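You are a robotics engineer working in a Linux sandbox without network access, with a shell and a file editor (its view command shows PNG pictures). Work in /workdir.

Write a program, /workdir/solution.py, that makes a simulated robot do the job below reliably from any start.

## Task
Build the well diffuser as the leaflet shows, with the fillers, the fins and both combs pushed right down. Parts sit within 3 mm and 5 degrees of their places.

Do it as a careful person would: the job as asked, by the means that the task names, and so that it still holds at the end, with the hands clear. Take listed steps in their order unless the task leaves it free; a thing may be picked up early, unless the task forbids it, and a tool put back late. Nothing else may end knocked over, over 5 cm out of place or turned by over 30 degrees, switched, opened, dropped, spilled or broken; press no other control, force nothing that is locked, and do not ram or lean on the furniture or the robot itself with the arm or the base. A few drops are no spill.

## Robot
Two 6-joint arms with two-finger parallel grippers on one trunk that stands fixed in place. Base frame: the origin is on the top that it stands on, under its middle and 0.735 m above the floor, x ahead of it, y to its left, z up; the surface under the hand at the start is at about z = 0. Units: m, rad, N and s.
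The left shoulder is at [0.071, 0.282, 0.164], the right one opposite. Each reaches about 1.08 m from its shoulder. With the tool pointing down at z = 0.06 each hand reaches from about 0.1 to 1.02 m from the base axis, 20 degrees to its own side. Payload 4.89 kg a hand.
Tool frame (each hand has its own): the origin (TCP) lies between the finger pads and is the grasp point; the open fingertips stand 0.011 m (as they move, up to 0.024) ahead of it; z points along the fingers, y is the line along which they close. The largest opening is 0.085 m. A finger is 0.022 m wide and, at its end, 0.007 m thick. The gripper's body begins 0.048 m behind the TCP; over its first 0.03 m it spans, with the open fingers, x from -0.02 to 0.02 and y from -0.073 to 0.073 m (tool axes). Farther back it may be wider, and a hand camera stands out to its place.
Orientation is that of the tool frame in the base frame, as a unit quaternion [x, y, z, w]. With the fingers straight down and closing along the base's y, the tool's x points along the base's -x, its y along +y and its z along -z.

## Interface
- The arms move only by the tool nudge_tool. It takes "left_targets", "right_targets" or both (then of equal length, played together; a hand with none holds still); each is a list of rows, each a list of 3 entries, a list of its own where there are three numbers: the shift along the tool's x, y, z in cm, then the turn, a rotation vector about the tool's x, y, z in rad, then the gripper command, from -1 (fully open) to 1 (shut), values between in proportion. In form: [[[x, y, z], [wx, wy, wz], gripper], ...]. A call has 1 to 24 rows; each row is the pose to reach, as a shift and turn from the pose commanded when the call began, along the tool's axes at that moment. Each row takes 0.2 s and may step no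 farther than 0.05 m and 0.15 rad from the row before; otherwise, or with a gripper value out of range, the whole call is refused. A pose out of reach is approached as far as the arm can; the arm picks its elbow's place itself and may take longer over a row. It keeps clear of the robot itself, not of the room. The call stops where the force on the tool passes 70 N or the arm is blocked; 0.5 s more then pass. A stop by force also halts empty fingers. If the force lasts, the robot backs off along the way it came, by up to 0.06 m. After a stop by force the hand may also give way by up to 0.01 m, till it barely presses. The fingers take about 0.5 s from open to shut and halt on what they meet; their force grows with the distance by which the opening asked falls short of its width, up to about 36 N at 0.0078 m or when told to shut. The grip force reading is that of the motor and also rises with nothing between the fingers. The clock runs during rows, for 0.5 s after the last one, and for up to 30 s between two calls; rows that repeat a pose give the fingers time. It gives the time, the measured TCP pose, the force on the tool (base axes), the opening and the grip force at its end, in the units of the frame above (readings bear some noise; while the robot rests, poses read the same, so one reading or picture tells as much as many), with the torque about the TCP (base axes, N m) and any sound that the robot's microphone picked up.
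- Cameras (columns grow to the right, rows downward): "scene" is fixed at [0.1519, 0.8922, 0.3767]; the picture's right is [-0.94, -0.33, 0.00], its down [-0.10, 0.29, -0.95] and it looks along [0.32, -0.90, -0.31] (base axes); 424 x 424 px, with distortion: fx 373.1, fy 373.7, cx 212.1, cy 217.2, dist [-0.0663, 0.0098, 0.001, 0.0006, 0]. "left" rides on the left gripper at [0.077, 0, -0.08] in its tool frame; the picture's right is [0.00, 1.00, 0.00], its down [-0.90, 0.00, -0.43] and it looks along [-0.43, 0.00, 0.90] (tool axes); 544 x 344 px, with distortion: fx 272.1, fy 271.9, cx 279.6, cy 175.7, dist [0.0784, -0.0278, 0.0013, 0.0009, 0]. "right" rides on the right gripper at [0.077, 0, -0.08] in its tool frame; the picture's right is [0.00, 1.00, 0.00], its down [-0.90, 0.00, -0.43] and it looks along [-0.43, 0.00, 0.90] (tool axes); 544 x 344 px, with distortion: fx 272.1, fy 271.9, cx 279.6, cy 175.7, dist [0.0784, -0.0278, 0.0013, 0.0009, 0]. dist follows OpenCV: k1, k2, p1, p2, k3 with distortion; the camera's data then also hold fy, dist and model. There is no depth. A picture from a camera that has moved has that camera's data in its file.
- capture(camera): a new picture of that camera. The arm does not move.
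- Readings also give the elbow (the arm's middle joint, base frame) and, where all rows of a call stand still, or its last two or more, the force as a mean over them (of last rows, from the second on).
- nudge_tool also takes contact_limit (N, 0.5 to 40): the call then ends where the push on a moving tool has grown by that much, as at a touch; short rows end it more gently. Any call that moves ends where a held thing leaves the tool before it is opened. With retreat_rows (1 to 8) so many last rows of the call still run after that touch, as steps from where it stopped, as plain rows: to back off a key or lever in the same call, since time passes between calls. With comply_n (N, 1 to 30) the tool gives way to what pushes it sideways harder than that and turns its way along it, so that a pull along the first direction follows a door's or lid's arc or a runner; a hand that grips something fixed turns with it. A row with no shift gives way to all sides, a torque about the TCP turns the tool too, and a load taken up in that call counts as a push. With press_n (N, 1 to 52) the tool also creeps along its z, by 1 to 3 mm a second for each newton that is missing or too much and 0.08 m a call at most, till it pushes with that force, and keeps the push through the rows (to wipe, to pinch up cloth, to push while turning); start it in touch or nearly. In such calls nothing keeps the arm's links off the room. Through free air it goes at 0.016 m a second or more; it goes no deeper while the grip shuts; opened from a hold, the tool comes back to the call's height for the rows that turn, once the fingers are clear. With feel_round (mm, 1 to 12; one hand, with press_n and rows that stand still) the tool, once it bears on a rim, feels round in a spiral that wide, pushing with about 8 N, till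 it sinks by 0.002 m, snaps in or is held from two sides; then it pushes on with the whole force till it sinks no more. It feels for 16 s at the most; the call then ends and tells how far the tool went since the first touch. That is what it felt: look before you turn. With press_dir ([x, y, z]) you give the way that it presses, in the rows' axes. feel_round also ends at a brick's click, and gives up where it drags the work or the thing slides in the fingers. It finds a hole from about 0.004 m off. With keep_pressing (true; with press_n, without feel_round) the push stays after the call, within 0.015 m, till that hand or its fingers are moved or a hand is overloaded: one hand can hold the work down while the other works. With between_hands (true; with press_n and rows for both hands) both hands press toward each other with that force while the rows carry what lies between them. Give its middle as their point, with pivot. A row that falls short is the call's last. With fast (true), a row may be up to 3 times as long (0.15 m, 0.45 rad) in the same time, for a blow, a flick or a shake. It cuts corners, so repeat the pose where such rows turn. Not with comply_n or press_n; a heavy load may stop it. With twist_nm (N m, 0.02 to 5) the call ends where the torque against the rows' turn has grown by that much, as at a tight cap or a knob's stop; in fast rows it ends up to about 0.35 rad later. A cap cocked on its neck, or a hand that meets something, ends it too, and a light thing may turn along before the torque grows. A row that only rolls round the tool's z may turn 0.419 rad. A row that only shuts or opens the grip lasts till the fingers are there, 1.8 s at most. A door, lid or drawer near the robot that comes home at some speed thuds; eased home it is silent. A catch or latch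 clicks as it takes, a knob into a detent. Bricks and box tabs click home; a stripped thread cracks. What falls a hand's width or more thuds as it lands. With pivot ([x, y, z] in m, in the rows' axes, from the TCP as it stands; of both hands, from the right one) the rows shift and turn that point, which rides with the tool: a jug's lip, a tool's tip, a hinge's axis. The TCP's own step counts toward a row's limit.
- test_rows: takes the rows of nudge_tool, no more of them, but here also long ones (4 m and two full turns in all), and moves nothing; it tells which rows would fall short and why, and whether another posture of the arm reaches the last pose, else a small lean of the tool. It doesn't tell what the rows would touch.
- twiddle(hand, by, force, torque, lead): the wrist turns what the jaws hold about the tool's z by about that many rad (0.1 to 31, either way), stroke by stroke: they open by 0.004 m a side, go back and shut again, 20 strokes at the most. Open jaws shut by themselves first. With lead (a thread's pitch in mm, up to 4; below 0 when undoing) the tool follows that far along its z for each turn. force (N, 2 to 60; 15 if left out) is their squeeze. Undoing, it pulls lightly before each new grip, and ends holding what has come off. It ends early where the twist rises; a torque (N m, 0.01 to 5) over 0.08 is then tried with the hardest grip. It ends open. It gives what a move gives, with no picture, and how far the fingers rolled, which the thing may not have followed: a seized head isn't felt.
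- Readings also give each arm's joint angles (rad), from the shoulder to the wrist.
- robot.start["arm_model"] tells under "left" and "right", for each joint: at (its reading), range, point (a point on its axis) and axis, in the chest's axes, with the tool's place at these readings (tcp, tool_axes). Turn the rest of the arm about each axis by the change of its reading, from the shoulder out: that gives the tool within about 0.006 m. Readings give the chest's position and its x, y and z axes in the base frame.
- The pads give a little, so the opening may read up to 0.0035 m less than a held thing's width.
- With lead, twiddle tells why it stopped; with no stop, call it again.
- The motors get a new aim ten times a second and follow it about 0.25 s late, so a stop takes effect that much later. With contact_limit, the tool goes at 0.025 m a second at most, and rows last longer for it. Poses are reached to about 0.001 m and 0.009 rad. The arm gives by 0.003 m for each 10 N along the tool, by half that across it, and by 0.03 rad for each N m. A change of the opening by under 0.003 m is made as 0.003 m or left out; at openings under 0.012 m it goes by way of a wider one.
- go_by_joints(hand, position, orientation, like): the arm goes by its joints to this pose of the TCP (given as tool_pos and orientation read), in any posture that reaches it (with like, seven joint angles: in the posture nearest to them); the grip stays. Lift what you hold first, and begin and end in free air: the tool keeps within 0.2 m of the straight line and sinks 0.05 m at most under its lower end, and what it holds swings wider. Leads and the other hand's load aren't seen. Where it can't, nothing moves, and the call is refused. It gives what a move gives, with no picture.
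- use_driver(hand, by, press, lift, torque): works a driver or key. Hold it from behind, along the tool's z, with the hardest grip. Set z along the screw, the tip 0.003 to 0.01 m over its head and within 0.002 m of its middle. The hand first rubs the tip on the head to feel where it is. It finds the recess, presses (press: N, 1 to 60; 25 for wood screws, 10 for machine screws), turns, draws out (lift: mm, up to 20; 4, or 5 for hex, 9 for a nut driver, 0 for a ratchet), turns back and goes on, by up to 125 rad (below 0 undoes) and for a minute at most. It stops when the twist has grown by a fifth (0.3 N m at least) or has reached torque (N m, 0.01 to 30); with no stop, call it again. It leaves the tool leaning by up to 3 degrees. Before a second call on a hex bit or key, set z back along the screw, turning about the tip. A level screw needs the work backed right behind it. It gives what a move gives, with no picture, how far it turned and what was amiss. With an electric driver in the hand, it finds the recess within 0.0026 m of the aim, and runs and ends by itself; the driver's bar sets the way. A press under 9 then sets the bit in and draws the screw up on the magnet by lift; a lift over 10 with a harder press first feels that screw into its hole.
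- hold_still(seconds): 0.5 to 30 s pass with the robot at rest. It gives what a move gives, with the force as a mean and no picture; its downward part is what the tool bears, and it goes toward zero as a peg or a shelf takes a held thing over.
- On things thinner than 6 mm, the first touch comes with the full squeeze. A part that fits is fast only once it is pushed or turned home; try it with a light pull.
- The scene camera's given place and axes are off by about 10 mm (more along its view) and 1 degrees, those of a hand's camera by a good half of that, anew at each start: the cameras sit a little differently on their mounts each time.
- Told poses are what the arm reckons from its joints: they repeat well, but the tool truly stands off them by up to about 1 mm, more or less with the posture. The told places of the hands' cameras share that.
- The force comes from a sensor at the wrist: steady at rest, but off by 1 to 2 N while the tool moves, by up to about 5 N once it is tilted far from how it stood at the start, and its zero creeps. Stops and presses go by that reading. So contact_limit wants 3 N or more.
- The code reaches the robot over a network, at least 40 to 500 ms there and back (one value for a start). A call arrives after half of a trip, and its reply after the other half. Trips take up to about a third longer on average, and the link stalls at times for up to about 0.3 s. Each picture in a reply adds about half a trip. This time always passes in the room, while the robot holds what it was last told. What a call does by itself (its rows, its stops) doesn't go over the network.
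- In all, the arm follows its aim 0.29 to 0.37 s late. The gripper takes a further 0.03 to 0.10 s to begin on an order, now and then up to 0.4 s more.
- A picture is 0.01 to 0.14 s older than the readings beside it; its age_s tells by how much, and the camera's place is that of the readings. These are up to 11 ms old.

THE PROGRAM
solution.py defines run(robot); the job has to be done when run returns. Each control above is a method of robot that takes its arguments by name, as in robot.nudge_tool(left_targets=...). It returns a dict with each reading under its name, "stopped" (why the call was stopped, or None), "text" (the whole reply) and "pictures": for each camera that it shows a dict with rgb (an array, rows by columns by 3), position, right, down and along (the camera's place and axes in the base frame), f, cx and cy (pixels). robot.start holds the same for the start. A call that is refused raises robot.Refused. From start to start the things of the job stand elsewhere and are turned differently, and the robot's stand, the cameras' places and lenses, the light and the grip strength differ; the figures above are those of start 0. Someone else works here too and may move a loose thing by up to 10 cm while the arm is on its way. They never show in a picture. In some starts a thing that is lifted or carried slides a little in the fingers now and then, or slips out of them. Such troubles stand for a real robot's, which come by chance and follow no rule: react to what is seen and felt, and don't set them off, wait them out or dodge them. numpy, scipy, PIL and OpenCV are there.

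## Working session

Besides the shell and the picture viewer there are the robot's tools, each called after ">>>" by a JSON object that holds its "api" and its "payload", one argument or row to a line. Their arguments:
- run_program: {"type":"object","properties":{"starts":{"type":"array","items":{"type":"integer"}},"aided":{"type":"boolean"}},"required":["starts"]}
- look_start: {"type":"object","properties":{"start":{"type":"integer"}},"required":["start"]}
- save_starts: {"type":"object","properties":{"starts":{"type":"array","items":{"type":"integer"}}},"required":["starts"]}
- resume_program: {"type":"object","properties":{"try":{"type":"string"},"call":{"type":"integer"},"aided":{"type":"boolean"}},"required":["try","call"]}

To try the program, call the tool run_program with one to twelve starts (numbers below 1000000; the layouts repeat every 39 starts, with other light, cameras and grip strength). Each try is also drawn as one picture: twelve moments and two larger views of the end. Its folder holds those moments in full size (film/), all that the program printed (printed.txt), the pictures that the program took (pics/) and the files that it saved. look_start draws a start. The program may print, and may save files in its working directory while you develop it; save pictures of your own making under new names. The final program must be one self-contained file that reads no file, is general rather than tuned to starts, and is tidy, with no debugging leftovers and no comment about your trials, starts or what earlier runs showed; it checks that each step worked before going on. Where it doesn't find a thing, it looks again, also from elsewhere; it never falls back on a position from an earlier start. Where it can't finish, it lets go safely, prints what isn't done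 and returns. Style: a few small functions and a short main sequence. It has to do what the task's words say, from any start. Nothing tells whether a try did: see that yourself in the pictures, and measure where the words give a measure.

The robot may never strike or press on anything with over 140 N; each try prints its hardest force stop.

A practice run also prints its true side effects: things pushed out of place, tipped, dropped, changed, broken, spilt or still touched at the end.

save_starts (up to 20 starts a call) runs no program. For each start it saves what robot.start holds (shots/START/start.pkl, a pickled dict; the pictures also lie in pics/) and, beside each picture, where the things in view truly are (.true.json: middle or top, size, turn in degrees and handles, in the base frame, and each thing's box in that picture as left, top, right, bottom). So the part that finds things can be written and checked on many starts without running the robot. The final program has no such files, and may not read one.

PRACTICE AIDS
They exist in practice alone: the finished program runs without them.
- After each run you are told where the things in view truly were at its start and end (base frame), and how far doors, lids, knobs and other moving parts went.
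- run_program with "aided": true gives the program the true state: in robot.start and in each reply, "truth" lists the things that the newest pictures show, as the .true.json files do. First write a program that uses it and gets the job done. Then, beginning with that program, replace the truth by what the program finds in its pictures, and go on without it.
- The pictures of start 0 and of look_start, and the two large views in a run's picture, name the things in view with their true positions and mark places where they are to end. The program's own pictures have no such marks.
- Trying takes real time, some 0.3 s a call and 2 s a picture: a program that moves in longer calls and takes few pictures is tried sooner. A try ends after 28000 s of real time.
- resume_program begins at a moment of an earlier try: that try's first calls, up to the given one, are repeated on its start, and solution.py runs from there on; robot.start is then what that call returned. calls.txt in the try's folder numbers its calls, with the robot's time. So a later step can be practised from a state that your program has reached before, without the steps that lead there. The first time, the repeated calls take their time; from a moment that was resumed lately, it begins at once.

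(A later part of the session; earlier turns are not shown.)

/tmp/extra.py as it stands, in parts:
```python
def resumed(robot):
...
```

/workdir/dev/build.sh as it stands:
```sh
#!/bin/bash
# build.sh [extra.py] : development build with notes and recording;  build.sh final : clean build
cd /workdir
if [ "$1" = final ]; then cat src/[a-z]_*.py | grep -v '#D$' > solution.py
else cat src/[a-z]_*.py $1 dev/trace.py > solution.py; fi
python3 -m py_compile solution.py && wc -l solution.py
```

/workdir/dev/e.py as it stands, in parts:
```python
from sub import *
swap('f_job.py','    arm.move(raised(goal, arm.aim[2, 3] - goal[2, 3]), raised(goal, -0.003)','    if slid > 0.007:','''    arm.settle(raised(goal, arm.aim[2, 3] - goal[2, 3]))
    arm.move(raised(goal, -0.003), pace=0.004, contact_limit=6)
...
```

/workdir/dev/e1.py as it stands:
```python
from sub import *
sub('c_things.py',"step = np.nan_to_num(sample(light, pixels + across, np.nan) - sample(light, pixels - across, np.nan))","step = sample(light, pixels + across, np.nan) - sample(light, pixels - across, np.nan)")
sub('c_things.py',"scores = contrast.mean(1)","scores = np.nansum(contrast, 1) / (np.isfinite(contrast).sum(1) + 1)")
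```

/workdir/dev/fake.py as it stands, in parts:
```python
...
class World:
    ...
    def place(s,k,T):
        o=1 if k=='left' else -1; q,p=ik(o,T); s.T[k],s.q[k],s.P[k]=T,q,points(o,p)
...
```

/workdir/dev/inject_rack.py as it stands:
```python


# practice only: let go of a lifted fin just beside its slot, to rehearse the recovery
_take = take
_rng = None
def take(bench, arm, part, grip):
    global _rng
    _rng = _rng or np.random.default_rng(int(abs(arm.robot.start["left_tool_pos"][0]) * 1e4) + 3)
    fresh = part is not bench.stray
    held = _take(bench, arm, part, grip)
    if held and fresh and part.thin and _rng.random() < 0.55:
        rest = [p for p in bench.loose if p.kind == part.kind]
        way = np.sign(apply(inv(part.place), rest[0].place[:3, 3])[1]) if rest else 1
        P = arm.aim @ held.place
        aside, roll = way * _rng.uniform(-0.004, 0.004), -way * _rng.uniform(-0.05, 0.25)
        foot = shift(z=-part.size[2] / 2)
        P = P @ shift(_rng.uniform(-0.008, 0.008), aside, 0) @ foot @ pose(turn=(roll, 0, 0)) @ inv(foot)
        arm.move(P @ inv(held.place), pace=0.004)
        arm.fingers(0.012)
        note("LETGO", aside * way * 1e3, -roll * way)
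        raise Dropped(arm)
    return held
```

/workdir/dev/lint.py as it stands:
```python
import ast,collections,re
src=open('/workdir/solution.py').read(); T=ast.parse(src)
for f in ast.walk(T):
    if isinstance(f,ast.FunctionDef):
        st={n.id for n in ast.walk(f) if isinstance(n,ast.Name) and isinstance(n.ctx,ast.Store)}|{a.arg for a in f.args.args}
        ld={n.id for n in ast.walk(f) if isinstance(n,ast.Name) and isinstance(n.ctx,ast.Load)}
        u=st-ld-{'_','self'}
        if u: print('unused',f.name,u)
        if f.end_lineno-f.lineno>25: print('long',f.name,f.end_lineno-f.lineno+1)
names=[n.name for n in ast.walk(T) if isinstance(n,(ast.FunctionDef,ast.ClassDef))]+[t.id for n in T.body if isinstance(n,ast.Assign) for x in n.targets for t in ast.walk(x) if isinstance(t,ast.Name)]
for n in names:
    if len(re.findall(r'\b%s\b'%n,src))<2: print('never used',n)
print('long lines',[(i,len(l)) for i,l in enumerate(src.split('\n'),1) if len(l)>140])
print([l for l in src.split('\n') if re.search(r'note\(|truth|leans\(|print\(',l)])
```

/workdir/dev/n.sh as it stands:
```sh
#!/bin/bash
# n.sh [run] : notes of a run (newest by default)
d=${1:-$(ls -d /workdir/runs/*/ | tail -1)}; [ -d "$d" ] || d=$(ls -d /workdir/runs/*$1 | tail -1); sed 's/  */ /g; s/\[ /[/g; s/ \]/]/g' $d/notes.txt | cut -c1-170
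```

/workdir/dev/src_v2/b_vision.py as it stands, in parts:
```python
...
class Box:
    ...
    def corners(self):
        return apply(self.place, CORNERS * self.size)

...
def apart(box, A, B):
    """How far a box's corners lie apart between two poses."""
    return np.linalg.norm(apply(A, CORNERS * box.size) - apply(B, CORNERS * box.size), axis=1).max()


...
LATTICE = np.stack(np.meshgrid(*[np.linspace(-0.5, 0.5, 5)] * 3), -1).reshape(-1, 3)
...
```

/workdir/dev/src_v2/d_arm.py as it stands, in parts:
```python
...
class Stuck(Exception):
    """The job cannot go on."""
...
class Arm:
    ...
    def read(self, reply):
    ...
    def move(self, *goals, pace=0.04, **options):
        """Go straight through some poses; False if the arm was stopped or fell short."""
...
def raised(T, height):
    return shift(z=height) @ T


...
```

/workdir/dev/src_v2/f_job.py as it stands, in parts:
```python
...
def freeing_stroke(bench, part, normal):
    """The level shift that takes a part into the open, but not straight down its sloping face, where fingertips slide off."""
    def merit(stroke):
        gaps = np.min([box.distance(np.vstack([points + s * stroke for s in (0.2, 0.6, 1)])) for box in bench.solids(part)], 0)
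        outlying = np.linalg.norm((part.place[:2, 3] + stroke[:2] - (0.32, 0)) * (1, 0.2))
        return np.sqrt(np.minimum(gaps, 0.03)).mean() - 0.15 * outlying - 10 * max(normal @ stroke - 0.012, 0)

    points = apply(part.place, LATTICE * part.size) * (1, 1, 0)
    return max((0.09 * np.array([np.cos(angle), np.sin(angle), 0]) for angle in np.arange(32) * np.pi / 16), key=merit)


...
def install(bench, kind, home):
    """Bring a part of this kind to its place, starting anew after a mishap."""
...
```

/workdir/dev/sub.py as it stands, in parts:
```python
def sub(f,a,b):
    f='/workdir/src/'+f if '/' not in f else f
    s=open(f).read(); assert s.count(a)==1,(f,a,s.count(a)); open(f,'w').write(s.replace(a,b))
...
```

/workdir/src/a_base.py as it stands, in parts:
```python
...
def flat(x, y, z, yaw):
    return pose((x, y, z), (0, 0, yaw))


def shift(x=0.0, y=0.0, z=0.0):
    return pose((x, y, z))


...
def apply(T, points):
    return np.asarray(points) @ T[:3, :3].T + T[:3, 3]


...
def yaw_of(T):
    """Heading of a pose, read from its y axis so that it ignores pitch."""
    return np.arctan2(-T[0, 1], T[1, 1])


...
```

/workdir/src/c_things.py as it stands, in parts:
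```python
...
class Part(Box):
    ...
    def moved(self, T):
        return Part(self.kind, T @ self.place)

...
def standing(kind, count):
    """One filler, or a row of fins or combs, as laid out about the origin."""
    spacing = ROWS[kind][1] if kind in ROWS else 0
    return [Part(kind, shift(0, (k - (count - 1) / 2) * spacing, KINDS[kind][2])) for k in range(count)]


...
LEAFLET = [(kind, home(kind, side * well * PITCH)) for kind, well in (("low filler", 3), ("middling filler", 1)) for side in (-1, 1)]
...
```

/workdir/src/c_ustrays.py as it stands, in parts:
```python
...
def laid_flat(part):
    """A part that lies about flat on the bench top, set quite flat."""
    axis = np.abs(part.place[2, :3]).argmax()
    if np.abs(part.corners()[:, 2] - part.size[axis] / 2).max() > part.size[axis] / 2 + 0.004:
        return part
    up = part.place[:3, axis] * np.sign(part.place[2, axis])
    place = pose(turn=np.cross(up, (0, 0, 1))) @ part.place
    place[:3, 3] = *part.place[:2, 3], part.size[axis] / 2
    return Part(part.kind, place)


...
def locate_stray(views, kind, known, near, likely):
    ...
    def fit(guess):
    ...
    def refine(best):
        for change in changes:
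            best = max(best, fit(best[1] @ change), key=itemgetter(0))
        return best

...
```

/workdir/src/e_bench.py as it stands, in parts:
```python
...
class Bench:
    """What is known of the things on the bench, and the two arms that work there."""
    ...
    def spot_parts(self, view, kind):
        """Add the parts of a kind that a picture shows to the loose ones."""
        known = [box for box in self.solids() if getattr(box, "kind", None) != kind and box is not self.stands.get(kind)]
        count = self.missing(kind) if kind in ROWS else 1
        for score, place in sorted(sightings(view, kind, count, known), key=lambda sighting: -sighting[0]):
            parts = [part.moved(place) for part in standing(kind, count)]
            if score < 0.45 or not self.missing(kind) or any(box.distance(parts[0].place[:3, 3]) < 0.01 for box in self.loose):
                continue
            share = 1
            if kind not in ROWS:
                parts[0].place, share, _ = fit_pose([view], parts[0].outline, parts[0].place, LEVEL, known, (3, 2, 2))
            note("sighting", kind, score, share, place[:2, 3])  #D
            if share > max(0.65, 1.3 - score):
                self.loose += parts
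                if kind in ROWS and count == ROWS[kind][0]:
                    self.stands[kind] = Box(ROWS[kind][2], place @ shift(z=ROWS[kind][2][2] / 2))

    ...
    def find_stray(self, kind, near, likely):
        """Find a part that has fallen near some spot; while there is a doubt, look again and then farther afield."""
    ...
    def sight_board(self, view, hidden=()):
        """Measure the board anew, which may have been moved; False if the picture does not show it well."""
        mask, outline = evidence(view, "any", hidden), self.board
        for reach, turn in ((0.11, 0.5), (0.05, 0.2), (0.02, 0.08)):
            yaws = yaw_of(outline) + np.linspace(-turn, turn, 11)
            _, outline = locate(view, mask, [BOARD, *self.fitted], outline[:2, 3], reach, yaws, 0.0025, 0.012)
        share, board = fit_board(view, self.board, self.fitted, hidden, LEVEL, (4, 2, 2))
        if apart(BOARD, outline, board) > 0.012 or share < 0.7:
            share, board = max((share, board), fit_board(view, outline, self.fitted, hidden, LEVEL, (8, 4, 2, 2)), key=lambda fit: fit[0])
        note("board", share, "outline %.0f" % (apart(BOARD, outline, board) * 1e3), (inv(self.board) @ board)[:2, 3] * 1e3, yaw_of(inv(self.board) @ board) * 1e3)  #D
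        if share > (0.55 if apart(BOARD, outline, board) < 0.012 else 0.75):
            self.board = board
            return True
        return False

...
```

View /workdir/dev/m.png

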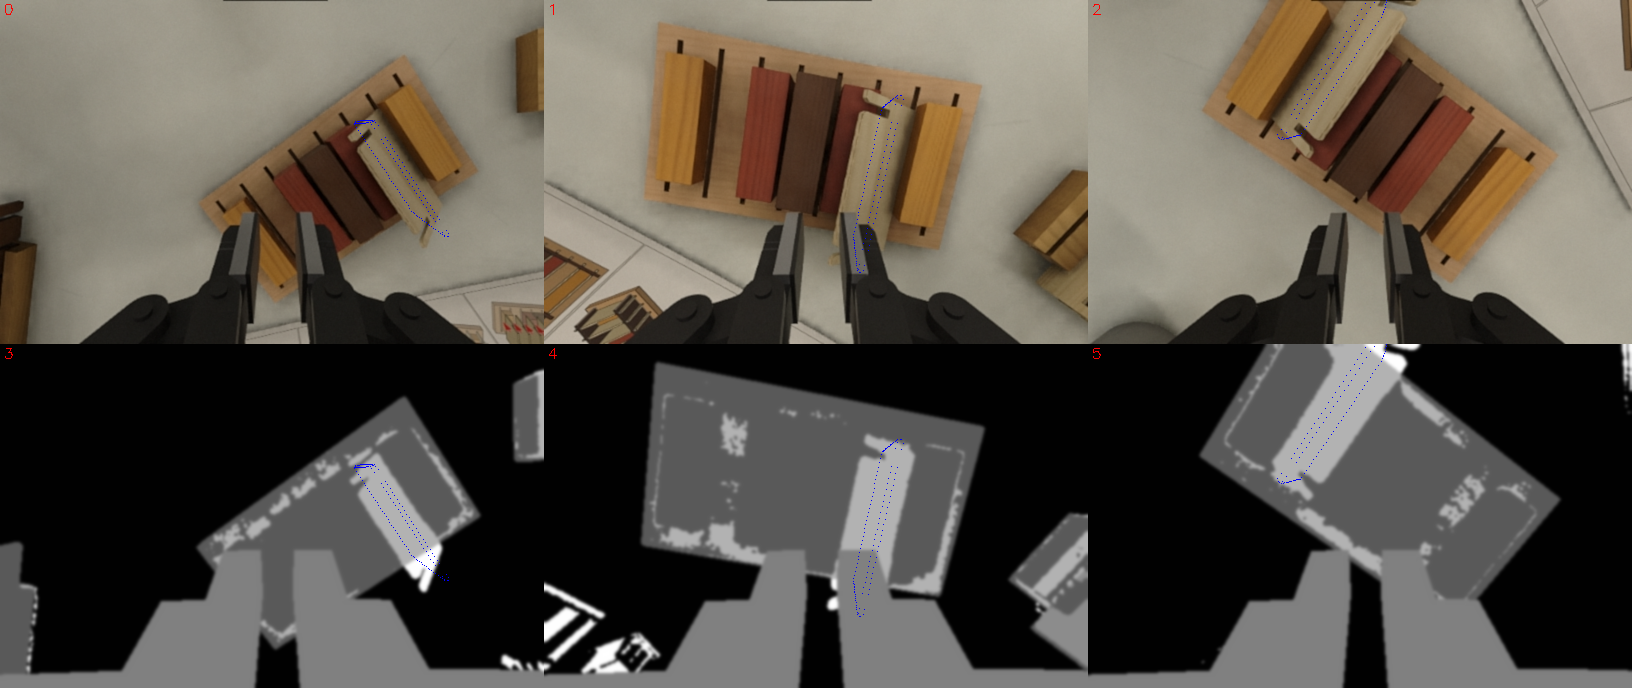

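```bash
cd /workdir/dev; export OMP_NUM_THREADS=1; python3 - <<'E'
from sub import *
sub('c_ustrays.py','''    if np.abs(part.corners()[:, 2] - part.size[axis] / 2).max() > part.size[axis] / 2 + 0.004:
        return part
''','')
sub('c_ustrays.py','''    place[:3, 3] = *part.place[:2, 3], part.size[axis] / 2
    return Part(part.kind, place)
''','''    place[:3, 3] = *part.place[:2, 3], part.size[axis] / 2
    return Part(part.kind, place) if apart(part, place, part.place) < 0.005 else part
''')
sub('f_job.py','''    """The level shift that takes a part into the open, but not straight down its sloping face, where fingertips slide off."""
''','''    """The level shift that takes a part into the open, but not straight down its sloping face, where fingertips slide off.

    A plate that leans on something is just drawn past upright: it then sinks into its slot or falls the other way."""
''')
sub('f_job.py','''    points = apply(part.place, LATTICE * part.size) * (1, 1, 0)
''','''    if part.thin and 0.8 < abs(part.place[2, 2]) < 0.985 and abs(part.place[2, 0]) < 0.15:
        return -1.35 * part.size[2] * normal * (1, 1, 0)
    points = apply(part.place, LATTICE * part.size) * (1, 1, 0)
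''')
sub('e_bench.py','key=lambda fit: fit[0])','key=itemgetter(0))')
sub('c_things.py','key=lambda fit: fit[0])','key=itemgetter(0))')
sub('e_bench.py','key=lambda sighting: -sighting[0]):','key=itemgetter(0), reverse=True):')
E
python3 t25.py 070_start153
cat > /tmp/y.py <<'E'

def run(robot):
    bench = resumed(robot)
    n0 = len(_CALLS)
    arm = bench.arms[0]; arm.read(robot.start); arm.holding = None
    home = LEAFLET[len(bench.fitted)][1]
    arm.move(raised(arm.aim, 0.05))
    was = Part("fin", flat(*arm.tool[:2, 3], 0.045, yaw_of(arm.tool)))
    st = bench.stands["fin"]
    slots = [p.moved(st.place @ shift(z=-0.013)) for p in standing("fin", 8)]
    was = min(slots, key=lambda p: np.linalg.norm(p.place[:2, 3] - arm.tool[:2, 3]) + 10 * any(np.linalg.norm((p.place - q.place)[:3, 3]) < 0.012 for q in bench.loose))
    bench.find_stray("fin", arm.tool[:3, 3], [was.place, bench.board @ home])
    global put
    put = lambda *a: True
    _d = drag_clear
    def limited(*a):
        if len(_CALLS) > 200: raise Stuck("enough")
        return _d(*a)
    globals()["drag_clear"] = limited
    install(bench, "fin", home)
    print("taken")
E
python3 resume.py 081_start326 265 /tmp/y.py
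```

```text
070_start153_152   middli 8 score 1.19 no truth [412, -135, 18]
070_start153_301   fin    8 score 0.80 no truth [346, 90, 45]
070_start153_326   fin    8 score 0.61 no truth [354, 91, 45]
070_start153_351   fin    8 score 0.53 no truth [352, 91, 45]
070_start153_387   fin    8 score 0.82 no truth [346, 90, 45]
1798 solution.py
```

>>> {"api": "resume_program", "payload": {
  "try": "081_start326",
  "call": 265,
  "aided": true
}}

```text
start 326: the program ran to its end; ended at 1128 s after 423 calls; force stops 0; side effects: none; picture: runs/082_start326/film.png
truly, at the start (base frame, m): grooved backboard middle [0.426, 0.036, 0.016], turned -92.0 degrees; low well filler middle [0.188, -0.039, 0.012], turned -89.0 degrees; low well filler middle [0.279, -0.16, 0.012], turned -139.0 degrees; middling well filler middle [0.467, -0.17, 0.018], turned -105.0 degrees; high well filler middle [0.431, -0.258, 0.024], turned -121.0 degrees; plywood fin middle [0.473, 0.404, 0.045], turned -30.0 degrees; plywood fin middle [0.459, 0.379, 0.045], turned -30.0 degrees; plywood fin middle [0.445, 0.355, 0.045], turned -30.0 degrees; plywood fin middle [0.431, 0.331, 0.045], turned -30.0 degrees; plywood fin middle [0.417, 0.306, 0.045], turned -30.0 degrees; plywood fin middle [0.404, 0.282, 0.045], turned -30.0 degrees; plywood fin middle [0.39, 0.258, 0.045], turned -30.0 degrees; plywood fin middle [0.376, 0.234, 0.045], turned -30.0 degrees; walnut comb middle [0.38, -0.382, 0.04], turned -17.0 degrees; walnut comb middle [0.369, -0.416, 0.04], turned -17.0 degrees; leaflet middle [0.659, -0.023, 0.133], turned -95.0 degrees
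truly, at the end (base frame, m): grooved backboard middle [0.425, 0.036, 0.016], turned -93.0 degrees; low well filler middle [0.429, 0.137, 0.03], turned -93.0 degrees; middling well filler middle [0.427, 0.07, 0.036], turned -93.0 degrees; middling well filler middle [0.423, 0.002, 0.036], turned -93.0 degrees; high well filler middle [0.425, 0.035, 0.042], turned -93.0 degrees; plywood fin middle [0.462, 0.385, 0.045], turned -29.0 degrees; plywood fin middle [0.449, 0.363, 0.045], turned -29.0 degrees; plywood fin middle [0.436, 0.338, 0.045], turned -29.0 degrees; plywood fin middle [0.422, 0.314, 0.045], turned -29.0 degrees; plywood fin middle [0.407, 0.288, 0.045], turned -29.0 degrees; plywood fin middle [0.394, 0.263, 0.045], turned -29.0 degrees; plywood fin middle [0.38, 0.239, 0.045], turned -29.0 degrees; plywood fin middle [0.42, -0.083, 0.045], turned -3.0 degrees; walnut comb middle [0.38, -0.382, 0.04], turned -17.0 degrees; walnut comb middle [0.369, -0.416, 0.04], turned -17.0 degrees; three-inch tile block middle [0.457, 0.677, 0.038], turned -101.0 degrees
Traceback (most recent call last):
  File "solution.py", line 1791, in run
    try: _run(_Proxy(robot))
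         ~~~~^^^^^^^^^^^^^^^
  File "solution.py", line 1756, in run
    install(bench, "fin", home)
    ~~~~~~~^^^^^^^^^^^^^^^^^^^^
  File "solution.py", line 1676, in install
    near, misses = drag_clear(bench, part), 0
                   ~~~~~~~~~~^^^^^^^^^^^^^
  File "solution.py", line 1753, in limited
    if len(_CALLS) > 200: raise Stuck("enough")
                          ^^^^^^^^^^^^^^^^^^^^^
<run_path>.Stuck: enough
```

```bash
cd /workdir/dev; ./n.sh 082_start326 | grep -v "stray?\|cuts\|board" | cut -c1-140 | head -60
```

```text
[1] move ended False [-0.3 -9.5 -48.5]
[3] move ended False [17.9 0.1 -47.2]
[5] move ended False [14.8 0.2 -47.9]
[7] move ended False [14.9 0.1 -48.4]
[9] move ended False [-4.7 0.3 -50.3]
[11] move ended False [14.8 0.3 -48.1]
[13] move ended False [0.6 -0. -49.8]
[15] move ended False [-12. -0.4 -48.2]
[17] move ended False [-12.6 -0.1 -48.5]
[19] move ended False [0.2 1.5 -49.5]
[21] move ended False [-0.1 1.3 -49.8]
[47] stray 0.967 [0.395 0.269 0.056] [0.001 0.366 0.931]
[47] true stray off [0.604 -0.687 -0.148] tilt 22 mine 21 [0.021, 0.091]
[49] move ended False [16.5 9.7 -5.4]
[51] move ended False [17.2 -7.8 -4.4]
[53] move ended False [1.2 -1.2 -41.6]
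[55] move ended False [-0.5 0.7 -48.]
[57] move ended False [-0.7 -0.3 -47.5]
[59] move ended False [-0.1 0.9 -47.6]
[61] move ended False [-0.3 -0.7 -47.5]
[63] move ended False [-0.1 -0. -50.3]
[65] move ended False [0.1 0.2 -50.4]
[67] move ended False [0. -0.3 -50.7]
[69] move ended False [-0.4 0.3 -50.2]
[71] move ended False [0.6 -0.1 -50.4]
[73] move ended False [-0.2 0.6 -50.6]
[78] move ended False [0.4 0.3 -47.6]
[80] move ended False [0.5 0.1 -47.8]
[82] move ended False [0.4 0.7 -47.6]
[84] move ended False [0.7 0.3 -47.6]
[86] move ended False [-0.2 0.6 -47.6]
[88] move ended False [0.4 -0.4 -50.7]
[90] move ended False [-0.1 0.7 -50.4]
[92] move ended False [0.3 -0.7 -50.7]
[94] move ended False [0.1 0.9 -50.5]
[96] move ended False [0.7 -0.9 -50.8]
[98] move ended False [0.5 0.3 -50.5]
[103] move ended False [-0.1 -0.1 -47.6]
[105] move ended False [-0.1 -0.2 -47.5]
[107] move ended False [-0.5 -0.2 -48.]
[109] move ended False [0.3 -0.4 -47.5]
[111] move ended False [-0.1 0.2 -47.6]
[113] move ended False [0.5 0.2 -50.]
[115] move ended False [0.2 -0.3 -50.3]
[117] move ended False [0.3 0.7 -50.]
[119] move ended False [0.5 -0.4 -50.3]
[121] move ended False [-0. 0.2 -50.1]
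[123] move ended False [0.3 -0.1 -50.5]
[128] move ended False [-0.2 1.7 -49.3]
[130] move ended False [0.2 1.9 -49.5]
[133] drag [-18.1 -31.7 -0.] [0.181 0.318 0.931] [-1.9 1.7 -9.2] [0.7 -0.5 1.7]
[135] push 0.7 -> [1.8 1.9 1.5] [-0.4 -0.1 -0.4]
[141] move ended False [18. 1.4 -47.5]
[143] move ended False [15.1 0.6 -49.1]
[145] move ended False [14.7 -0.6 -48.8]
[147] move ended False [-4.5 0.2 -50.6]
[149] move ended False [15. 0.3 -48.4]
[151] move ended False [0.4 0.1 -50.8]
[153] move ended False [-12.1 -0.2 -48.9]
[155] move ended False [-12. -0.1 -49.3]
```

```bash
cd /workdir/dev; export OMP_NUM_THREADS=1; sed -i 's/arm.holding = None$/arm.holding = None; arm.aim = raised(arm.aim, -0.05)/' /tmp/y.py; python3 resume.py 081_start326 265 /tmp/y.py
```

```text
1798 solution.py
```

>>> {"api": "resume_program", "payload": {
  "try": "081_start326",
  "call": 265,
  "aided": true
}}

```text
start 326: the program ran to its end; ended at 466 s after 69 calls; force stops 0; side effects: well fin7 is still touched; picture: runs/083_start326/film.png
truly, at the start (base frame, m): grooved backboard middle [0.426, 0.036, 0.016], turned -92.0 degrees; low well filler middle [0.188, -0.039, 0.012], turned -89.0 degrees; low well filler middle [0.279, -0.16, 0.012], turned -139.0 degrees; middling well filler middle [0.467, -0.17, 0.018], turned -105.0 degrees; high well filler middle [0.431, -0.258, 0.024], turned -121.0 degrees; plywood fin middle [0.473, 0.404, 0.045], turned -30.0 degrees; plywood fin middle [0.459, 0.379, 0.045], turned -30.0 degrees; plywood fin middle [0.445, 0.355, 0.045], turned -30.0 degrees; plywood fin middle [0.431, 0.331, 0.045], turned -30.0 degrees; plywood fin middle [0.417, 0.306, 0.045], turned -30.0 degrees; plywood fin middle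 [0.404, 0.282, 0.045], turned -30.0 degrees; plywood fin middle [0.39, 0.258, 0.045], turned -30.0 degrees; plywood fin middle [0.376, 0.234, 0.045], turned -30.0 degrees; walnut comb middle [0.38, -0.382, 0.04], turned -17.0 degrees; walnut comb middle [0.369, -0.416, 0.04], turned -17.0 degrees; leaflet middle [0.659, -0.023, 0.133], turned -95.0 degrees
truly, at the end (base frame, m): grooved backboard middle [0.425, 0.036, 0.016], turned -93.0 degrees; low well filler middle [0.429, 0.137, 0.03], turned -93.0 degrees; low well filler middle [0.421, -0.066, 0.03], turned -92.0 degrees; middling well filler middle [0.427, 0.07, 0.036], turned -93.0 degrees; middling well filler middle [0.423, 0.002, 0.036], turned -93.0 degrees; high well filler middle [0.425, 0.035, 0.042], turned -93.0 degrees; plywood fin middle [0.473, 0.403, 0.045], turned -30.0 degrees; plywood fin middle [0.459, 0.379, 0.045], turned -30.0 degrees; plywood fin middle [0.445, 0.355, 0.045], turned -30.0 degrees; plywood fin middle [0.431, 0.331, 0.045], turned -30.0 degrees; plywood fin middle [0.417, 0.306, 0.045], turned -30.0 degrees; plywood fin middle [0.404, 0.283, 0.045], turned -30.0 degrees; plywood fin middle [0.389, 0.256, 0.07], turned -30.0 degrees; slotted fin holder middle [0.424, 0.318, 0.013], turned -120.0 degrees; leaflet middle [0.659, -0.023, 0.133], turned -95.0 degrees; maple sample middle [0.339, -0.744, 0.008], turned -102.0 degrees
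taken
```

```bash
cd /workdir/dev; ./n.sh | grep -v "stray?\|cuts\|board" | cut -c1-140 | head -40; export OMP_NUM_THREADS=1; python3 resume.py 081_start10 525 /tmp/y.py
```

```text
[26] stray 0.923 [0.396 0.268 0.056] [-0.001 0.364 0.931]
[26] true stray off [0.051 -0.19 -0.22] tilt 22 mine 21 [0.021, 0.091]
[31] drag [-18. -31.6 -0.] [0.18 0.316 0.931] [0.313 0.14 0.958] [0. 0.2 0.7]
[33] push 5 -> [1.5 1.4 2.9] [-0.2 -0.2 0.1]
[59] stray 0.807 [0.389 0.256 0.046] [-0.002 -0.066 0.998]
[59] true stray off [0.609 0.383 -0.601] tilt 4 mine 4 [0.008, 0.082]
[61] == fin left at [0.389 0.256 0.046] grip [0. -0. 1.] [0.016 -0. 0.041]
[66] pinch True [-0.374 -0.203 -0.213] [-0.3 0.3 0.2]
[67] gripped 0.004
1798 solution.py
```

>>> {"api": "resume_program", "payload": {
  "try": "081_start10",
  "call": 525,
  "aided": true
}}

```text
start 10: the program ran to its end; ended at 875 s after 71 calls; force stops 0; side effects: well fin3 is still touched; picture: runs/084_start10/film.png
truly, at the start (base frame, m): grooved backboard middle [0.307, -0.15, 0.016], turned 176.0 degrees; low well filler middle [0.234, -0.349, 0.012], turned -91.0 degrees; low well filler middle [0.275, -0.398, 0.012], turned -85.0 degrees; middling well filler middle [0.229, -0.476, 0.018], turned -68.0 degrees; middling well filler middle [0.262, -0.287, 0.018], turned 84.0 degrees; high well filler middle [0.458, -0.47, 0.024], turned 105.0 degrees; plywood fin middle [0.402, 0.252, 0.045], turned 10.0 degrees; plywood fin middle [0.407, 0.224, 0.045], turned 10.0 degrees; plywood fin middle [0.412, 0.197, 0.045], turned 10.0 degrees; plywood fin middle [0.417, 0.169, 0.045], turned 10.0 degrees; plywood fin middle [0.421, 0.142, 0.045], turned 10.0 degrees; plywood fin middle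 [0.426, 0.114, 0.045], turned 10.0 degrees; plywood fin middle [0.431, 0.087, 0.045], turned 10.0 degrees; plywood fin middle [0.436, 0.059, 0.045], turned 10.0 degrees; walnut comb middle [0.204, -0.572, 0.04], turned 18.0 degrees; walnut comb middle [0.215, -0.606, 0.04], turned 18.0 degrees
truly, at the end (base frame, m): grooved backboard middle [0.308, -0.149, 0.016], turned 177.0 degrees; low well filler middle [0.206, -0.143, 0.03], turned -3.0 degrees; middling well filler middle [0.274, -0.146, 0.036], turned -3.0 degrees; high well filler middle [0.308, -0.149, 0.042], turned 177.0 degrees; plywood fin middle [0.402, 0.251, 0.045], turned 10.0 degrees; plywood fin middle [0.406, 0.225, 0.045], turned 10.0 degrees; plywood fin middle [0.411, 0.197, 0.07], turned 10.0 degrees; plywood fin middle [0.291, -0.148, 0.045], turned -93.0 degrees; plywood fin middle [0.324, -0.15, 0.045], turned -93.0 degrees; plywood fin middle [0.359, -0.151, 0.045], turned -93.0 degrees; walnut comb middle [0.204, -0.572, 0.04], turned 18.0 degrees; walnut comb middle [0.215, -0.606, 0.04], turned 18.0 degrees; slotted fin holder middle [0.419, 0.155, 0.013], turned -80.0 degrees; three-inch tile block middle [0.406, 0.477, 0.038], turned -101.0 degrees; four-inch tile block middle [0.485, 0.467, 0.051], turned -91.0 degrees; three-inch tile block middle [0.413, 0.556, 0.038], turned -96.0 degrees
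taken
```

```bash
cd /workdir/dev; ./n.sh | grep -v "stray?\|cuts\|board" | cut -c1-140 | head -40
```

```text
[26] stray 0.859 [0.408 0.21 0.056] [0.003 -0.407 0.913]
[26] true stray off [-0.15 0.375 -0.159] tilt 24 mine 24 [0.021, 0.09]
[32] drag [7.6 -40. -0.] [-0.076 0.4 0.913] [-0.1 -0.6 1.1] [-0.4 0. 0.4]
[34] push 5 -> [-0.6 -0.6 -0.3] [0.1 -0.6 -0.3]
[60] stray 0.897 [0.412 0.197 0.045] [0.001 0.001 1.]
[60] true stray off [-0.849 0.49 -0.1] tilt 0 mine 0 [0.008, 0.082]
[62] == fin left at [0.412 0.197 0.045] grip [-0. -0. 1.] [-0.016 0. 0.041]
[68] pinch True [-0.27 0.072 -0.212] [-1.1 -0.4 0.2]
[69] gripped 0.0041
```

```bash
cd /workdir/dev; cat >> inject_rack.py <<'E'
_look_round = Bench.look_round
def _capped(self, *a):
    if len(_CALLS) > 1400: raise Stuck("practice cap")
    return _look_round(self, *a)
Bench.look_round = _capped
E
sed -i 's/< 0.55:/< 0.45:/' inject_rack.py; ./build.sh /workdir/dev/inject_rack.py; python3 lint.py | tail -5
```

```text
1795 solution.py
long install 38
unused leans {'arm'}
never used __getattr__
long lines [(546, 148), (1218, 144), (1236, 166), (1762, 142), (1795, 178)]
['    note("  ends", share)  #D', '    note("part", part.kind, score, share, loose[[0, 1, 5]] * 1e3, (inv(part.place) @ place)[:2, 3] * 1e3, yaw_of(inv(part.place) @ place) * 1e3)  #D', '    note("  seated", ends.mean(0)[0] * 1e3, ends[:, 2] * 1e3, part.kind, score, share)  #D', '    note("held", 1, "change", (inv(part.place) @ place)[:3, 3] * 1e3, turn_of(inv(part.place) @ place)[1] * 1e3)  #D', '    note("  end", (inv(part.place) @ place)[0, 3] * 1e3)  #D', '    note("  cuts", [round(float(cut_contrast(views, way, hidden)), 2) for way in (part, turned)])  #D', '        note("  stray?", share, covering, clash, place[:3, 3], place[2, :3])  #D', '                if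 "contact_limit" not in options: note("move ended", self.stopped, miss[:3, 3] * 1e3)  #D', '        note("  push", felt, "->", self.force, (self.tool - reached)[:3, 3] * 1e3)  #D', '        note("gripped", self.width)  #D', '            note("board outline", score)  #D', '            note("sighting", kind, score, share, place[:2, 3])  #D', '            if part: note("stray", score, part.place[:3, 3], part.place[2, :3]); true_stray(part)  #D', '                note("calibrating", arm.side, len(views), share, board[:2, 3], yaw_of(board), (inv(CAMERA_MOUNT) @ view.mount)[:3, 3] * 1e3)  #D', '        note("board", share, "outline %.0f" % (apart(BOARD, outline, board) * 1e3), (inv(self.board) @ board)[:2, 3] * 1e3, yaw_of(inv(self.board) @ board) * 1e3)  #D', '        leans(above)  #D', '        note("check", np.sum(found > 0.5), np.sum(found < 0.5))  #D', '    note("  pinch", there, (inv(goal) @ arm.tool)[:3, 3] * 1e3, arm.force)  #D', '                    note("drag", stroke * 1e3, normal, (arm.tool - touch)[:3, 3] * 1e3, arm.force)  #D', '        note("NB", "meeting", giver.side, -grip[:3, 2], grip[:3, 3])  #D', '            truth(arm, held)  #D', '    note("  rested", (inv(bench.board @ spot)[:3, :3] @ (arm.tool - goal)[:3, 3]) * 1e3, turn_of(inv(goal) @ arm.tool) * 1e3, arm.force)  #D', '    truth(arm, held)  #D', '        note("  swayed", (inv(at(0)) @ arm.tool)[:3, 3] * 1e3, arm.force - force, (arm.torque - torque) @ arm.tool[:3, 1])  #D', '        note("  fed False", "left %.1f" % ((arm.tool - bench.board @ side @ inv(held.place))[2, 3] * 1e3))  #D', '    note("  lowered", arm.stopped is not None, "off", (arm.tool - goal)[:3, 3] * 1e3, arm.force)  #D', '        note("  felt", arm.stopped, "off", (arm.tool - goal)[:3, 3] * 1e3, arm.force)  #D', '        note("  pushed",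 arm.stopped, "off", (arm.tool - goal)[:3, 3] * 1e3, arm.force)  #D', '    note("pressed down", np.array(heights) * 1e3)  #D', '        note("==", kind, arm.side, "at", part.place[:3, 3], "grip", -grip[:3, 2], grip[:3, 3])  #D', '            note("DROPPED", kind, arm.tool[:3, 3])  #D', '        print(f"Not finished: {why}. Still to go in: {left or \'nothing\'}")', '        note("LETGO", aside * way * 1e3, -roll * way)', 'def note(*a):', '    if _ECHO: print(_NOTES[-1])', 'def truth(arm, held):', "    T = [t for t in _CALLS[-1][2].get('truth', []) if held.kind.split()[-1] in t['name']]", "        note('true in hand', apply(inv(P), t['centre']) * 1e3, 'tilt', t['tilt'])", 'def leans(arm):', "    note('leans', [t['tilt'] for t in _CALLS[-1][2].get('truth', []) if t['name'] == 'plywood fin' and t['tilt']])", "                _CALLS.append((name, kw, ('refused', str(e)))); note('REFUSED', name, str(e)[:150]); raise", "                if any(w in line for w in ('sound', 'thud', 'click', 'left the', 'slipped', 'heard')): note('TEXT', line[:200])", '    except Exception: print(_tb.format_exc())', "    T = [t for c in _CALLS[-8:] if isinstance(c[2], dict) for t in c[2].get('truth', []) if part.kind in t['name'].replace(' well', '')]", "        note('true stray off', (t['centre'] - part.place[:3, 3]) * 1e3, 'tilt', t['tilt'], 'mine %.0f' % np.degrees(np.arccos(np.clip(part.place[2, 2], -1, 1))), t['foot_top_z'])"]
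```

>>> {"api": "run_program", "payload": {
  "starts": [326,21,22,23,5,30]
}}

```text
start 326: the program ran to its end; ended at 1584 s after 1053 calls; force stops 0; side effects: none; picture: runs/085_start326/film.png
truly, at the start (base frame, m): grooved backboard middle [0.426, 0.036, 0.016], turned -92.0 degrees; low well filler middle [0.188, -0.039, 0.012], turned -89.0 degrees; low well filler middle [0.279, -0.16, 0.012], turned -139.0 degrees; middling well filler middle [0.467, -0.17, 0.018], turned -105.0 degrees; high well filler middle [0.431, -0.258, 0.024], turned -121.0 degrees; plywood fin middle [0.473, 0.404, 0.045], turned -30.0 degrees; plywood fin middle [0.459, 0.379, 0.045], turned -30.0 degrees; plywood fin middle [0.445, 0.355, 0.045], turned -30.0 degrees; plywood fin middle [0.431, 0.331, 0.045], turned -30.0 degrees; plywood fin middle [0.417, 0.306, 0.045], turned -30.0 degrees; plywood fin middle [0.404, 0.282, 0.045], turned -30.0 degrees; plywood fin middle [0.39, 0.258, 0.045], turned -30.0 degrees; plywood fin middle [0.376, 0.234, 0.045], turned -30.0 degrees; walnut comb middle [0.38, -0.382, 0.04], turned -17.0 degrees; walnut comb middle [0.369, -0.416, 0.04], turned -17.0 degrees; leaflet middle [0.659, -0.023, 0.133], turned -95.0 degrees
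truly, at the end (base frame, m): grooved backboard middle [0.422, 0.037, 0.016], turned -92.0 degrees; low well filler middle [0.426, 0.139, 0.03], turned -93.0 degrees; low well filler middle [0.418, -0.065, 0.03], turned 88.0 degrees; middling well filler middle [0.423, 0.071, 0.036], turned -93.0 degrees; middling well filler middle [0.42, 0.003, 0.036], turned -93.0 degrees; high well filler middle [0.422, 0.037, 0.042], turned -93.0 degrees; plywood fin middle [0.426, 0.156, 0.045], turned -3.0 degrees; plywood fin middle [0.425, 0.122, 0.045], turned -3.0 degrees; plywood fin middle [0.424, 0.088, 0.045], turned -3.0 degrees; plywood fin middle [0.422, 0.054, 0.045], turned -3.0 degrees; plywood fin middle [0.421, 0.02, 0.045], turned -3.0 degrees; plywood fin middle [0.42, -0.014, 0.045], turned 177.0 degrees; plywood fin middle [0.418, -0.048, 0.045], turned -3.0 degrees; plywood fin middle [0.417, -0.082, 0.045], turned -2.0 degrees; walnut comb middle [0.475, 0.035, 0.05], turned 88.0 degrees; walnut comb middle [0.367, 0.039, 0.05], turned 88.0 degrees

start 21: the program ran to its end; ended at 1507 s after 1046 calls; force stops 0; side effects: none; picture: runs/085_start21/film.png
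truly, at the start (base frame, m): grooved backboard middle [0.31, 0.015, 0.016], turned 20.0 degrees; low well filler middle [0.288, -0.139, 0.012], turned -88.0 degrees; low well filler middle [0.253, -0.199, 0.012], turned -96.0 degrees; middling well filler middle [0.256, -0.272, 0.018], turned -109.0 degrees; middling well filler middle [0.423, -0.158, 0.018], turned -113.0 degrees; high well filler middle [0.401, -0.281, 0.024], turned -99.0 degrees; plywood fin middle [0.474, 0.401, 0.045], turned -12.0 degrees; plywood fin middle [0.469, 0.373, 0.045], turned -12.0 degrees; plywood fin middle [0.463, 0.346, 0.045], turned -12.0 degrees; plywood fin middle [0.458, 0.318, 0.045], turned -12.0 degrees; plywood fin middle [0.452, 0.291, 0.045], turned -12.0 degrees; plywood fin middle [0.447, 0.264, 0.045], turned -12.0 degrees; plywood fin middle [0.441, 0.236, 0.045], turned -12.0 degrees; plywood fin middle [0.435, 0.209, 0.045], turned -12.0 degrees; walnut comb middle [0.463, -0.363, 0.04], turned 9.0 degrees; walnut comb middle [0.469, -0.399, 0.04], turned 9.0 degrees
truly, at the end (base frame, m): grooved backboard middle [0.307, 0.02, 0.016], turned 19.0 degrees; low well filler middle [0.211, -0.014, 0.03], turned -161.0 degrees; low well filler middle [0.403, 0.053, 0.03], turned 19.0 degrees; middling well filler middle [0.339, 0.031, 0.036], turned 19.0 degrees; middling well filler middle [0.275, 0.008, 0.036], turned 19.0 degrees; high well filler middle [0.307, 0.02, 0.042], turned 19.0 degrees; plywood fin middle [0.419, 0.059, 0.045], turned -71.0 degrees; plywood fin middle [0.387, 0.048, 0.045], turned -71.0 degrees; plywood fin middle [0.355, 0.037, 0.045], turned 109.0 degrees; plywood fin middle [0.323, 0.026, 0.045], turned -71.0 degrees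; plywood fin middle [0.291, 0.015, 0.045], turned 109.0 degrees; plywood fin middle [0.259, 0.003, 0.045], turned -71.0 degrees; plywood fin middle [0.227, -0.008, 0.045], turned -71.0 degrees; plywood fin middle [0.195, -0.019, 0.045], turned -71.0 degrees; walnut comb middle [0.325, -0.031, 0.05], turned 19.0 degrees; walnut comb middle [0.289, 0.071, 0.05], turned 19.0 degrees

start 22: the program ran to its end; ended at 1502 s after 1026 calls; force stops 0; side effects: none; picture: runs/085_start22/film.png
truly, at the start (base frame, m): grooved backboard middle [0.347, 0.075, 0.016], turned -88.0 degrees; low well filler middle [0.212, 0.078, 0.012], turned 2.0 degrees; low well filler middle [0.146, -0.099, 0.012], turned -103.0 degrees; middling well filler middle [0.316, -0.227, 0.018], turned -82.0 degrees; middling well filler middle [0.381, -0.121, 0.018], turned -92.0 degrees; high well filler middle [0.456, -0.176, 0.024], turned -94.0 degrees; plywood fin middle [0.338, 0.513, 0.045], turned 12.0 degrees; plywood fin middle [0.344, 0.486, 0.045], turned 12.0 degrees; plywood fin middle [0.35, 0.459, 0.045], turned 12.0 degrees; plywood fin middle [0.355, 0.431, 0.045], turned 12.0 degrees; plywood fin middle [0.361, 0.404, 0.045], turned 12.0 degrees; plywood fin middle [0.367, 0.376, 0.045], turned 12.0 degrees; plywood fin middle [0.372, 0.349, 0.045], turned 12.0 degrees; plywood fin middle [0.378, 0.322, 0.045], turned 12.0 degrees; walnut comb middle [0.215, -0.3, 0.04], turned -10.0 degrees; walnut comb middle [0.209, -0.335, 0.04], turned -10.0 degrees
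truly, at the end (base frame, m): grooved backboard middle [0.343, 0.075, 0.016], turned -88.0 degrees; low well filler middle [0.347, -0.027, 0.03], turned 92.0 degrees; low well filler middle [0.34, 0.177, 0.03], turned -88.0 degrees; middling well filler middle [0.342, 0.109, 0.036], turned -88.0 degrees; middling well filler middle [0.344, 0.041, 0.036], turned 92.0 degrees; high well filler middle [0.343, 0.075, 0.042], turned -88.0 degrees; plywood fin middle [0.34, 0.194, 0.045], turned 2.0 degrees; plywood fin middle [0.341, 0.16, 0.045], turned 2.0 degrees; plywood fin middle [0.342, 0.126, 0.045], turned 2.0 degrees; plywood fin middle [0.343, 0.092, 0.045], turned 2.0 degrees; plywood fin middle [0.344, 0.058, 0.045], turned 2.0 degrees; plywood fin middle [0.345, 0.024, 0.045], turned 2.0 degrees; plywood fin middle [0.346, -0.01, 0.045], turned 2.0 degrees; plywood fin middle [0.347, -0.044, 0.045], turned 2.0 degrees; walnut comb middle [0.397, 0.077, 0.05], turned 92.0 degrees; walnut comb middle [0.289, 0.073, 0.05], turned 92.0 degrees

start 23: the program ran to its end; ended at 1506 s after 866 calls; force stops 0; side effects: none; picture: runs/085_start23/film.png
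truly, at the start (base frame, m): grooved backboard middle [0.266, 0.123, 0.016], turned -166.0 degrees; low well filler middle [0.244, -0.029, 0.012], turned 98.0 degrees; low well filler middle [0.291, -0.143, 0.012], turned -81.0 degrees; middling well filler middle [0.318, -0.225, 0.018], turned -106.0 degrees; middling well filler middle [0.391, -0.076, 0.018], turned -13.0 degrees; high well filler middle [0.43, -0.205, 0.024], turned 26.0 degrees; plywood fin middle [0.448, 0.496, 0.045], turned 3.0 degrees; plywood fin middle [0.45, 0.468, 0.045], turned 3.0 degrees; plywood fin middle [0.451, 0.44, 0.045], turned 3.0 degrees; plywood fin middle [0.453, 0.412, 0.045], turned 3.0 degrees; plywood fin middle [0.455, 0.384, 0.045], turned 3.0 degrees; plywood fin middle [0.457, 0.356, 0.045], turned 3.0 degrees; plywood fin middle [0.458, 0.328, 0.045], turned 3.0 degrees; plywood fin middle [0.46, 0.301, 0.045], turned 3.0 degrees; walnut comb middle [0.293, -0.33, 0.04], turned -19.0 degrees; walnut comb middle [0.282, -0.364, 0.04], turned -19.0 degrees
truly, at the end (base frame, m): grooved backboard middle [0.267, 0.123, 0.016], turned -166.0 degrees; low well filler middle [0.168, 0.098, 0.03], turned 14.0 degrees; low well filler middle [0.365, 0.147, 0.03], turned 14.0 degrees; middling well filler middle [0.299, 0.131, 0.036], turned 14.0 degrees; middling well filler middle [0.234, 0.115, 0.036], turned 14.0 degrees; high well filler middle [0.266, 0.123, 0.042], turned -166.0 degrees; plywood fin middle [0.382, 0.151, 0.045], turned -76.0 degrees; plywood fin middle [0.349, 0.143, 0.045], turned -76.0 degrees; plywood fin middle [0.316, 0.135, 0.045], turned -76.0 degrees; plywood fin middle [0.283, 0.127, 0.045], turned -76.0 degrees; plywood fin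 middle [0.25, 0.119, 0.045], turned -76.0 degrees; plywood fin middle [0.217, 0.11, 0.045], turned -76.0 degrees; plywood fin middle [0.184, 0.102, 0.045], turned -76.0 degrees; plywood fin middle [0.151, 0.094, 0.045], turned -76.0 degrees; walnut comb middle [0.279, 0.071, 0.05], turned -166.0 degrees; walnut comb middle [0.253, 0.175, 0.05], turned 14.0 degrees

start 5: the program ran to its end; ended at 1613 s after 1084 calls; force stops 0; side effects: none; picture: runs/085_start5/film.png
truly, at the start (base frame, m): grooved backboard middle [0.249, 0.091, 0.016], turned 27.0 degrees; low well filler middle [0.296, -0.091, 0.012], turned -90.0 degrees; middling well filler middle [0.382, -0.18, 0.018], turned -180.0 degrees; high well filler middle [0.482, -0.199, 0.024], turned 178.0 degrees; plywood fin middle [0.482, 0.462, 0.045], turned -8.0 degrees; plywood fin middle [0.478, 0.434, 0.045], turned -8.0 degrees; plywood fin middle [0.474, 0.406, 0.045], turned -8.0 degrees; plywood fin middle [0.47, 0.379, 0.045], turned -8.0 degrees; plywood fin middle [0.466, 0.351, 0.045], turned -8.0 degrees; plywood fin middle [0.462, 0.323, 0.045], turned -8.0 degrees; plywood fin middle [0.458, 0.295, 0.045], turned -8.0 degrees; plywood fin middle [0.454, 0.268, 0.045], turned -8.0 degrees; walnut comb middle [0.318, -0.335, 0.04], turned -12.0 degrees; walnut comb middle [0.311, -0.37, 0.04], turned -12.0 degrees; leaflet middle [0.667, 0.054, 0.133], turned -97.0 degrees; slotted fin holder middle [0.468, 0.365, 0.013], turned -98.0 degrees
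truly, at the end (base frame, m): grooved backboard middle [0.248, 0.094, 0.016], turned 28.0 degrees; low well filler middle [0.158, 0.045, 0.03], turned 28.0 degrees; low well filler middle [0.338, 0.142, 0.03], turned 28.0 degrees; middling well filler middle [0.218, 0.077, 0.036], turned 28.0 degrees; middling well filler middle [0.278, 0.109, 0.036], turned -152.0 degrees; high well filler middle [0.248, 0.093, 0.042], turned -152.0 degrees; plywood fin middle [0.352, 0.15, 0.045], turned 118.0 degrees; plywood fin middle [0.322, 0.134, 0.045], turned -62.0 degrees; plywood fin middle [0.292, 0.118, 0.045], turned -62.0 degrees; plywood fin middle [0.262, 0.102, 0.045], turned -62.0 degrees; plywood fin middle [0.232, 0.086, 0.045], turned -62.0 degrees; plywood fin middle [0.202, 0.07, 0.045], turned -62.0 degrees; plywood fin middle [0.173, 0.053, 0.045], turned -62.0 degrees; plywood fin middle [0.143, 0.037, 0.045], turned -62.0 degrees; walnut comb middle [0.273, 0.046, 0.05], turned 28.0 degrees; walnut comb middle [0.222, 0.141, 0.05], turned -152.0 degrees

start 30: the program ran to its end; ended at 1719 s after 1021 calls; force stops 0; side effects: none; picture: runs/085_start30/film.png
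truly, at the start (base frame, m): grooved backboard middle [0.213, 0.116, 0.016], turned -90.0 degrees; low well filler middle [0.411, 0.013, 0.012], turned -90.0 degrees; low well filler middle [0.188, -0.07, 0.012], turned -109.0 degrees; middling well filler middle [0.273, -0.232, 0.018], turned -86.0 degrees; middling well filler middle [0.458, -0.067, 0.018], turned -82.0 degrees; high well filler middle [0.424, -0.218, 0.024], turned -128.0 degrees; plywood fin middle [0.418, 0.42, 0.045], turned -8.0 degrees; plywood fin middle [0.414, 0.393, 0.045], turned -8.0 degrees; plywood fin middle [0.41, 0.365, 0.045], turned -8.0 degrees; plywood fin middle [0.406, 0.337, 0.045], turned -8.0 degrees; plywood fin middle [0.402, 0.31, 0.045], turned -8.0 degrees; plywood fin middle [0.398, 0.282, 0.045], turned -8.0 degrees; plywood fin middle [0.394, 0.254, 0.045], turned -8.0 degrees; plywood fin middle [0.39, 0.227, 0.045], turned -8.0 degrees; walnut comb middle [0.424, -0.329, 0.04], turned 19.0 degrees; walnut comb middle [0.436, -0.363, 0.04], turned 19.0 degrees
truly, at the end (base frame, m): grooved backboard middle [0.211, 0.117, 0.016], turned -90.0 degrees; low well filler middle [0.211, 0.219, 0.03], turned -90.0 degrees; low well filler middle [0.211, 0.015, 0.03], turned -90.0 degrees; middling well filler middle [0.211, 0.151, 0.036], turned -90.0 degrees; middling well filler middle [0.211, 0.083, 0.036], turned -90.0 degrees; high well filler middle [0.211, 0.117, 0.042], turned -90.0 degrees; plywood fin middle [0.211, 0.236, 0.045], turned 0.0 degrees; plywood fin middle [0.211, 0.202, 0.045], turned 0.0 degrees; plywood fin middle [0.211, 0.168, 0.045], turned 0.0 degrees; plywood fin middle [0.211, 0.134, 0.045], turned 0.0 degrees; plywood fin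 middle [0.211, 0.1, 0.045], turned 0.0 degrees; plywood fin middle [0.211, 0.066, 0.045], turned 0.0 degrees; plywood fin middle [0.211, 0.032, 0.045], turned 0.0 degrees; plywood fin middle [0.21, -0.002, 0.045], turned 0.0 degrees; walnut comb middle [0.265, 0.117, 0.05], turned 90.0 degrees; walnut comb middle [0.157, 0.117, 0.05], turned 90.0 degrees
```

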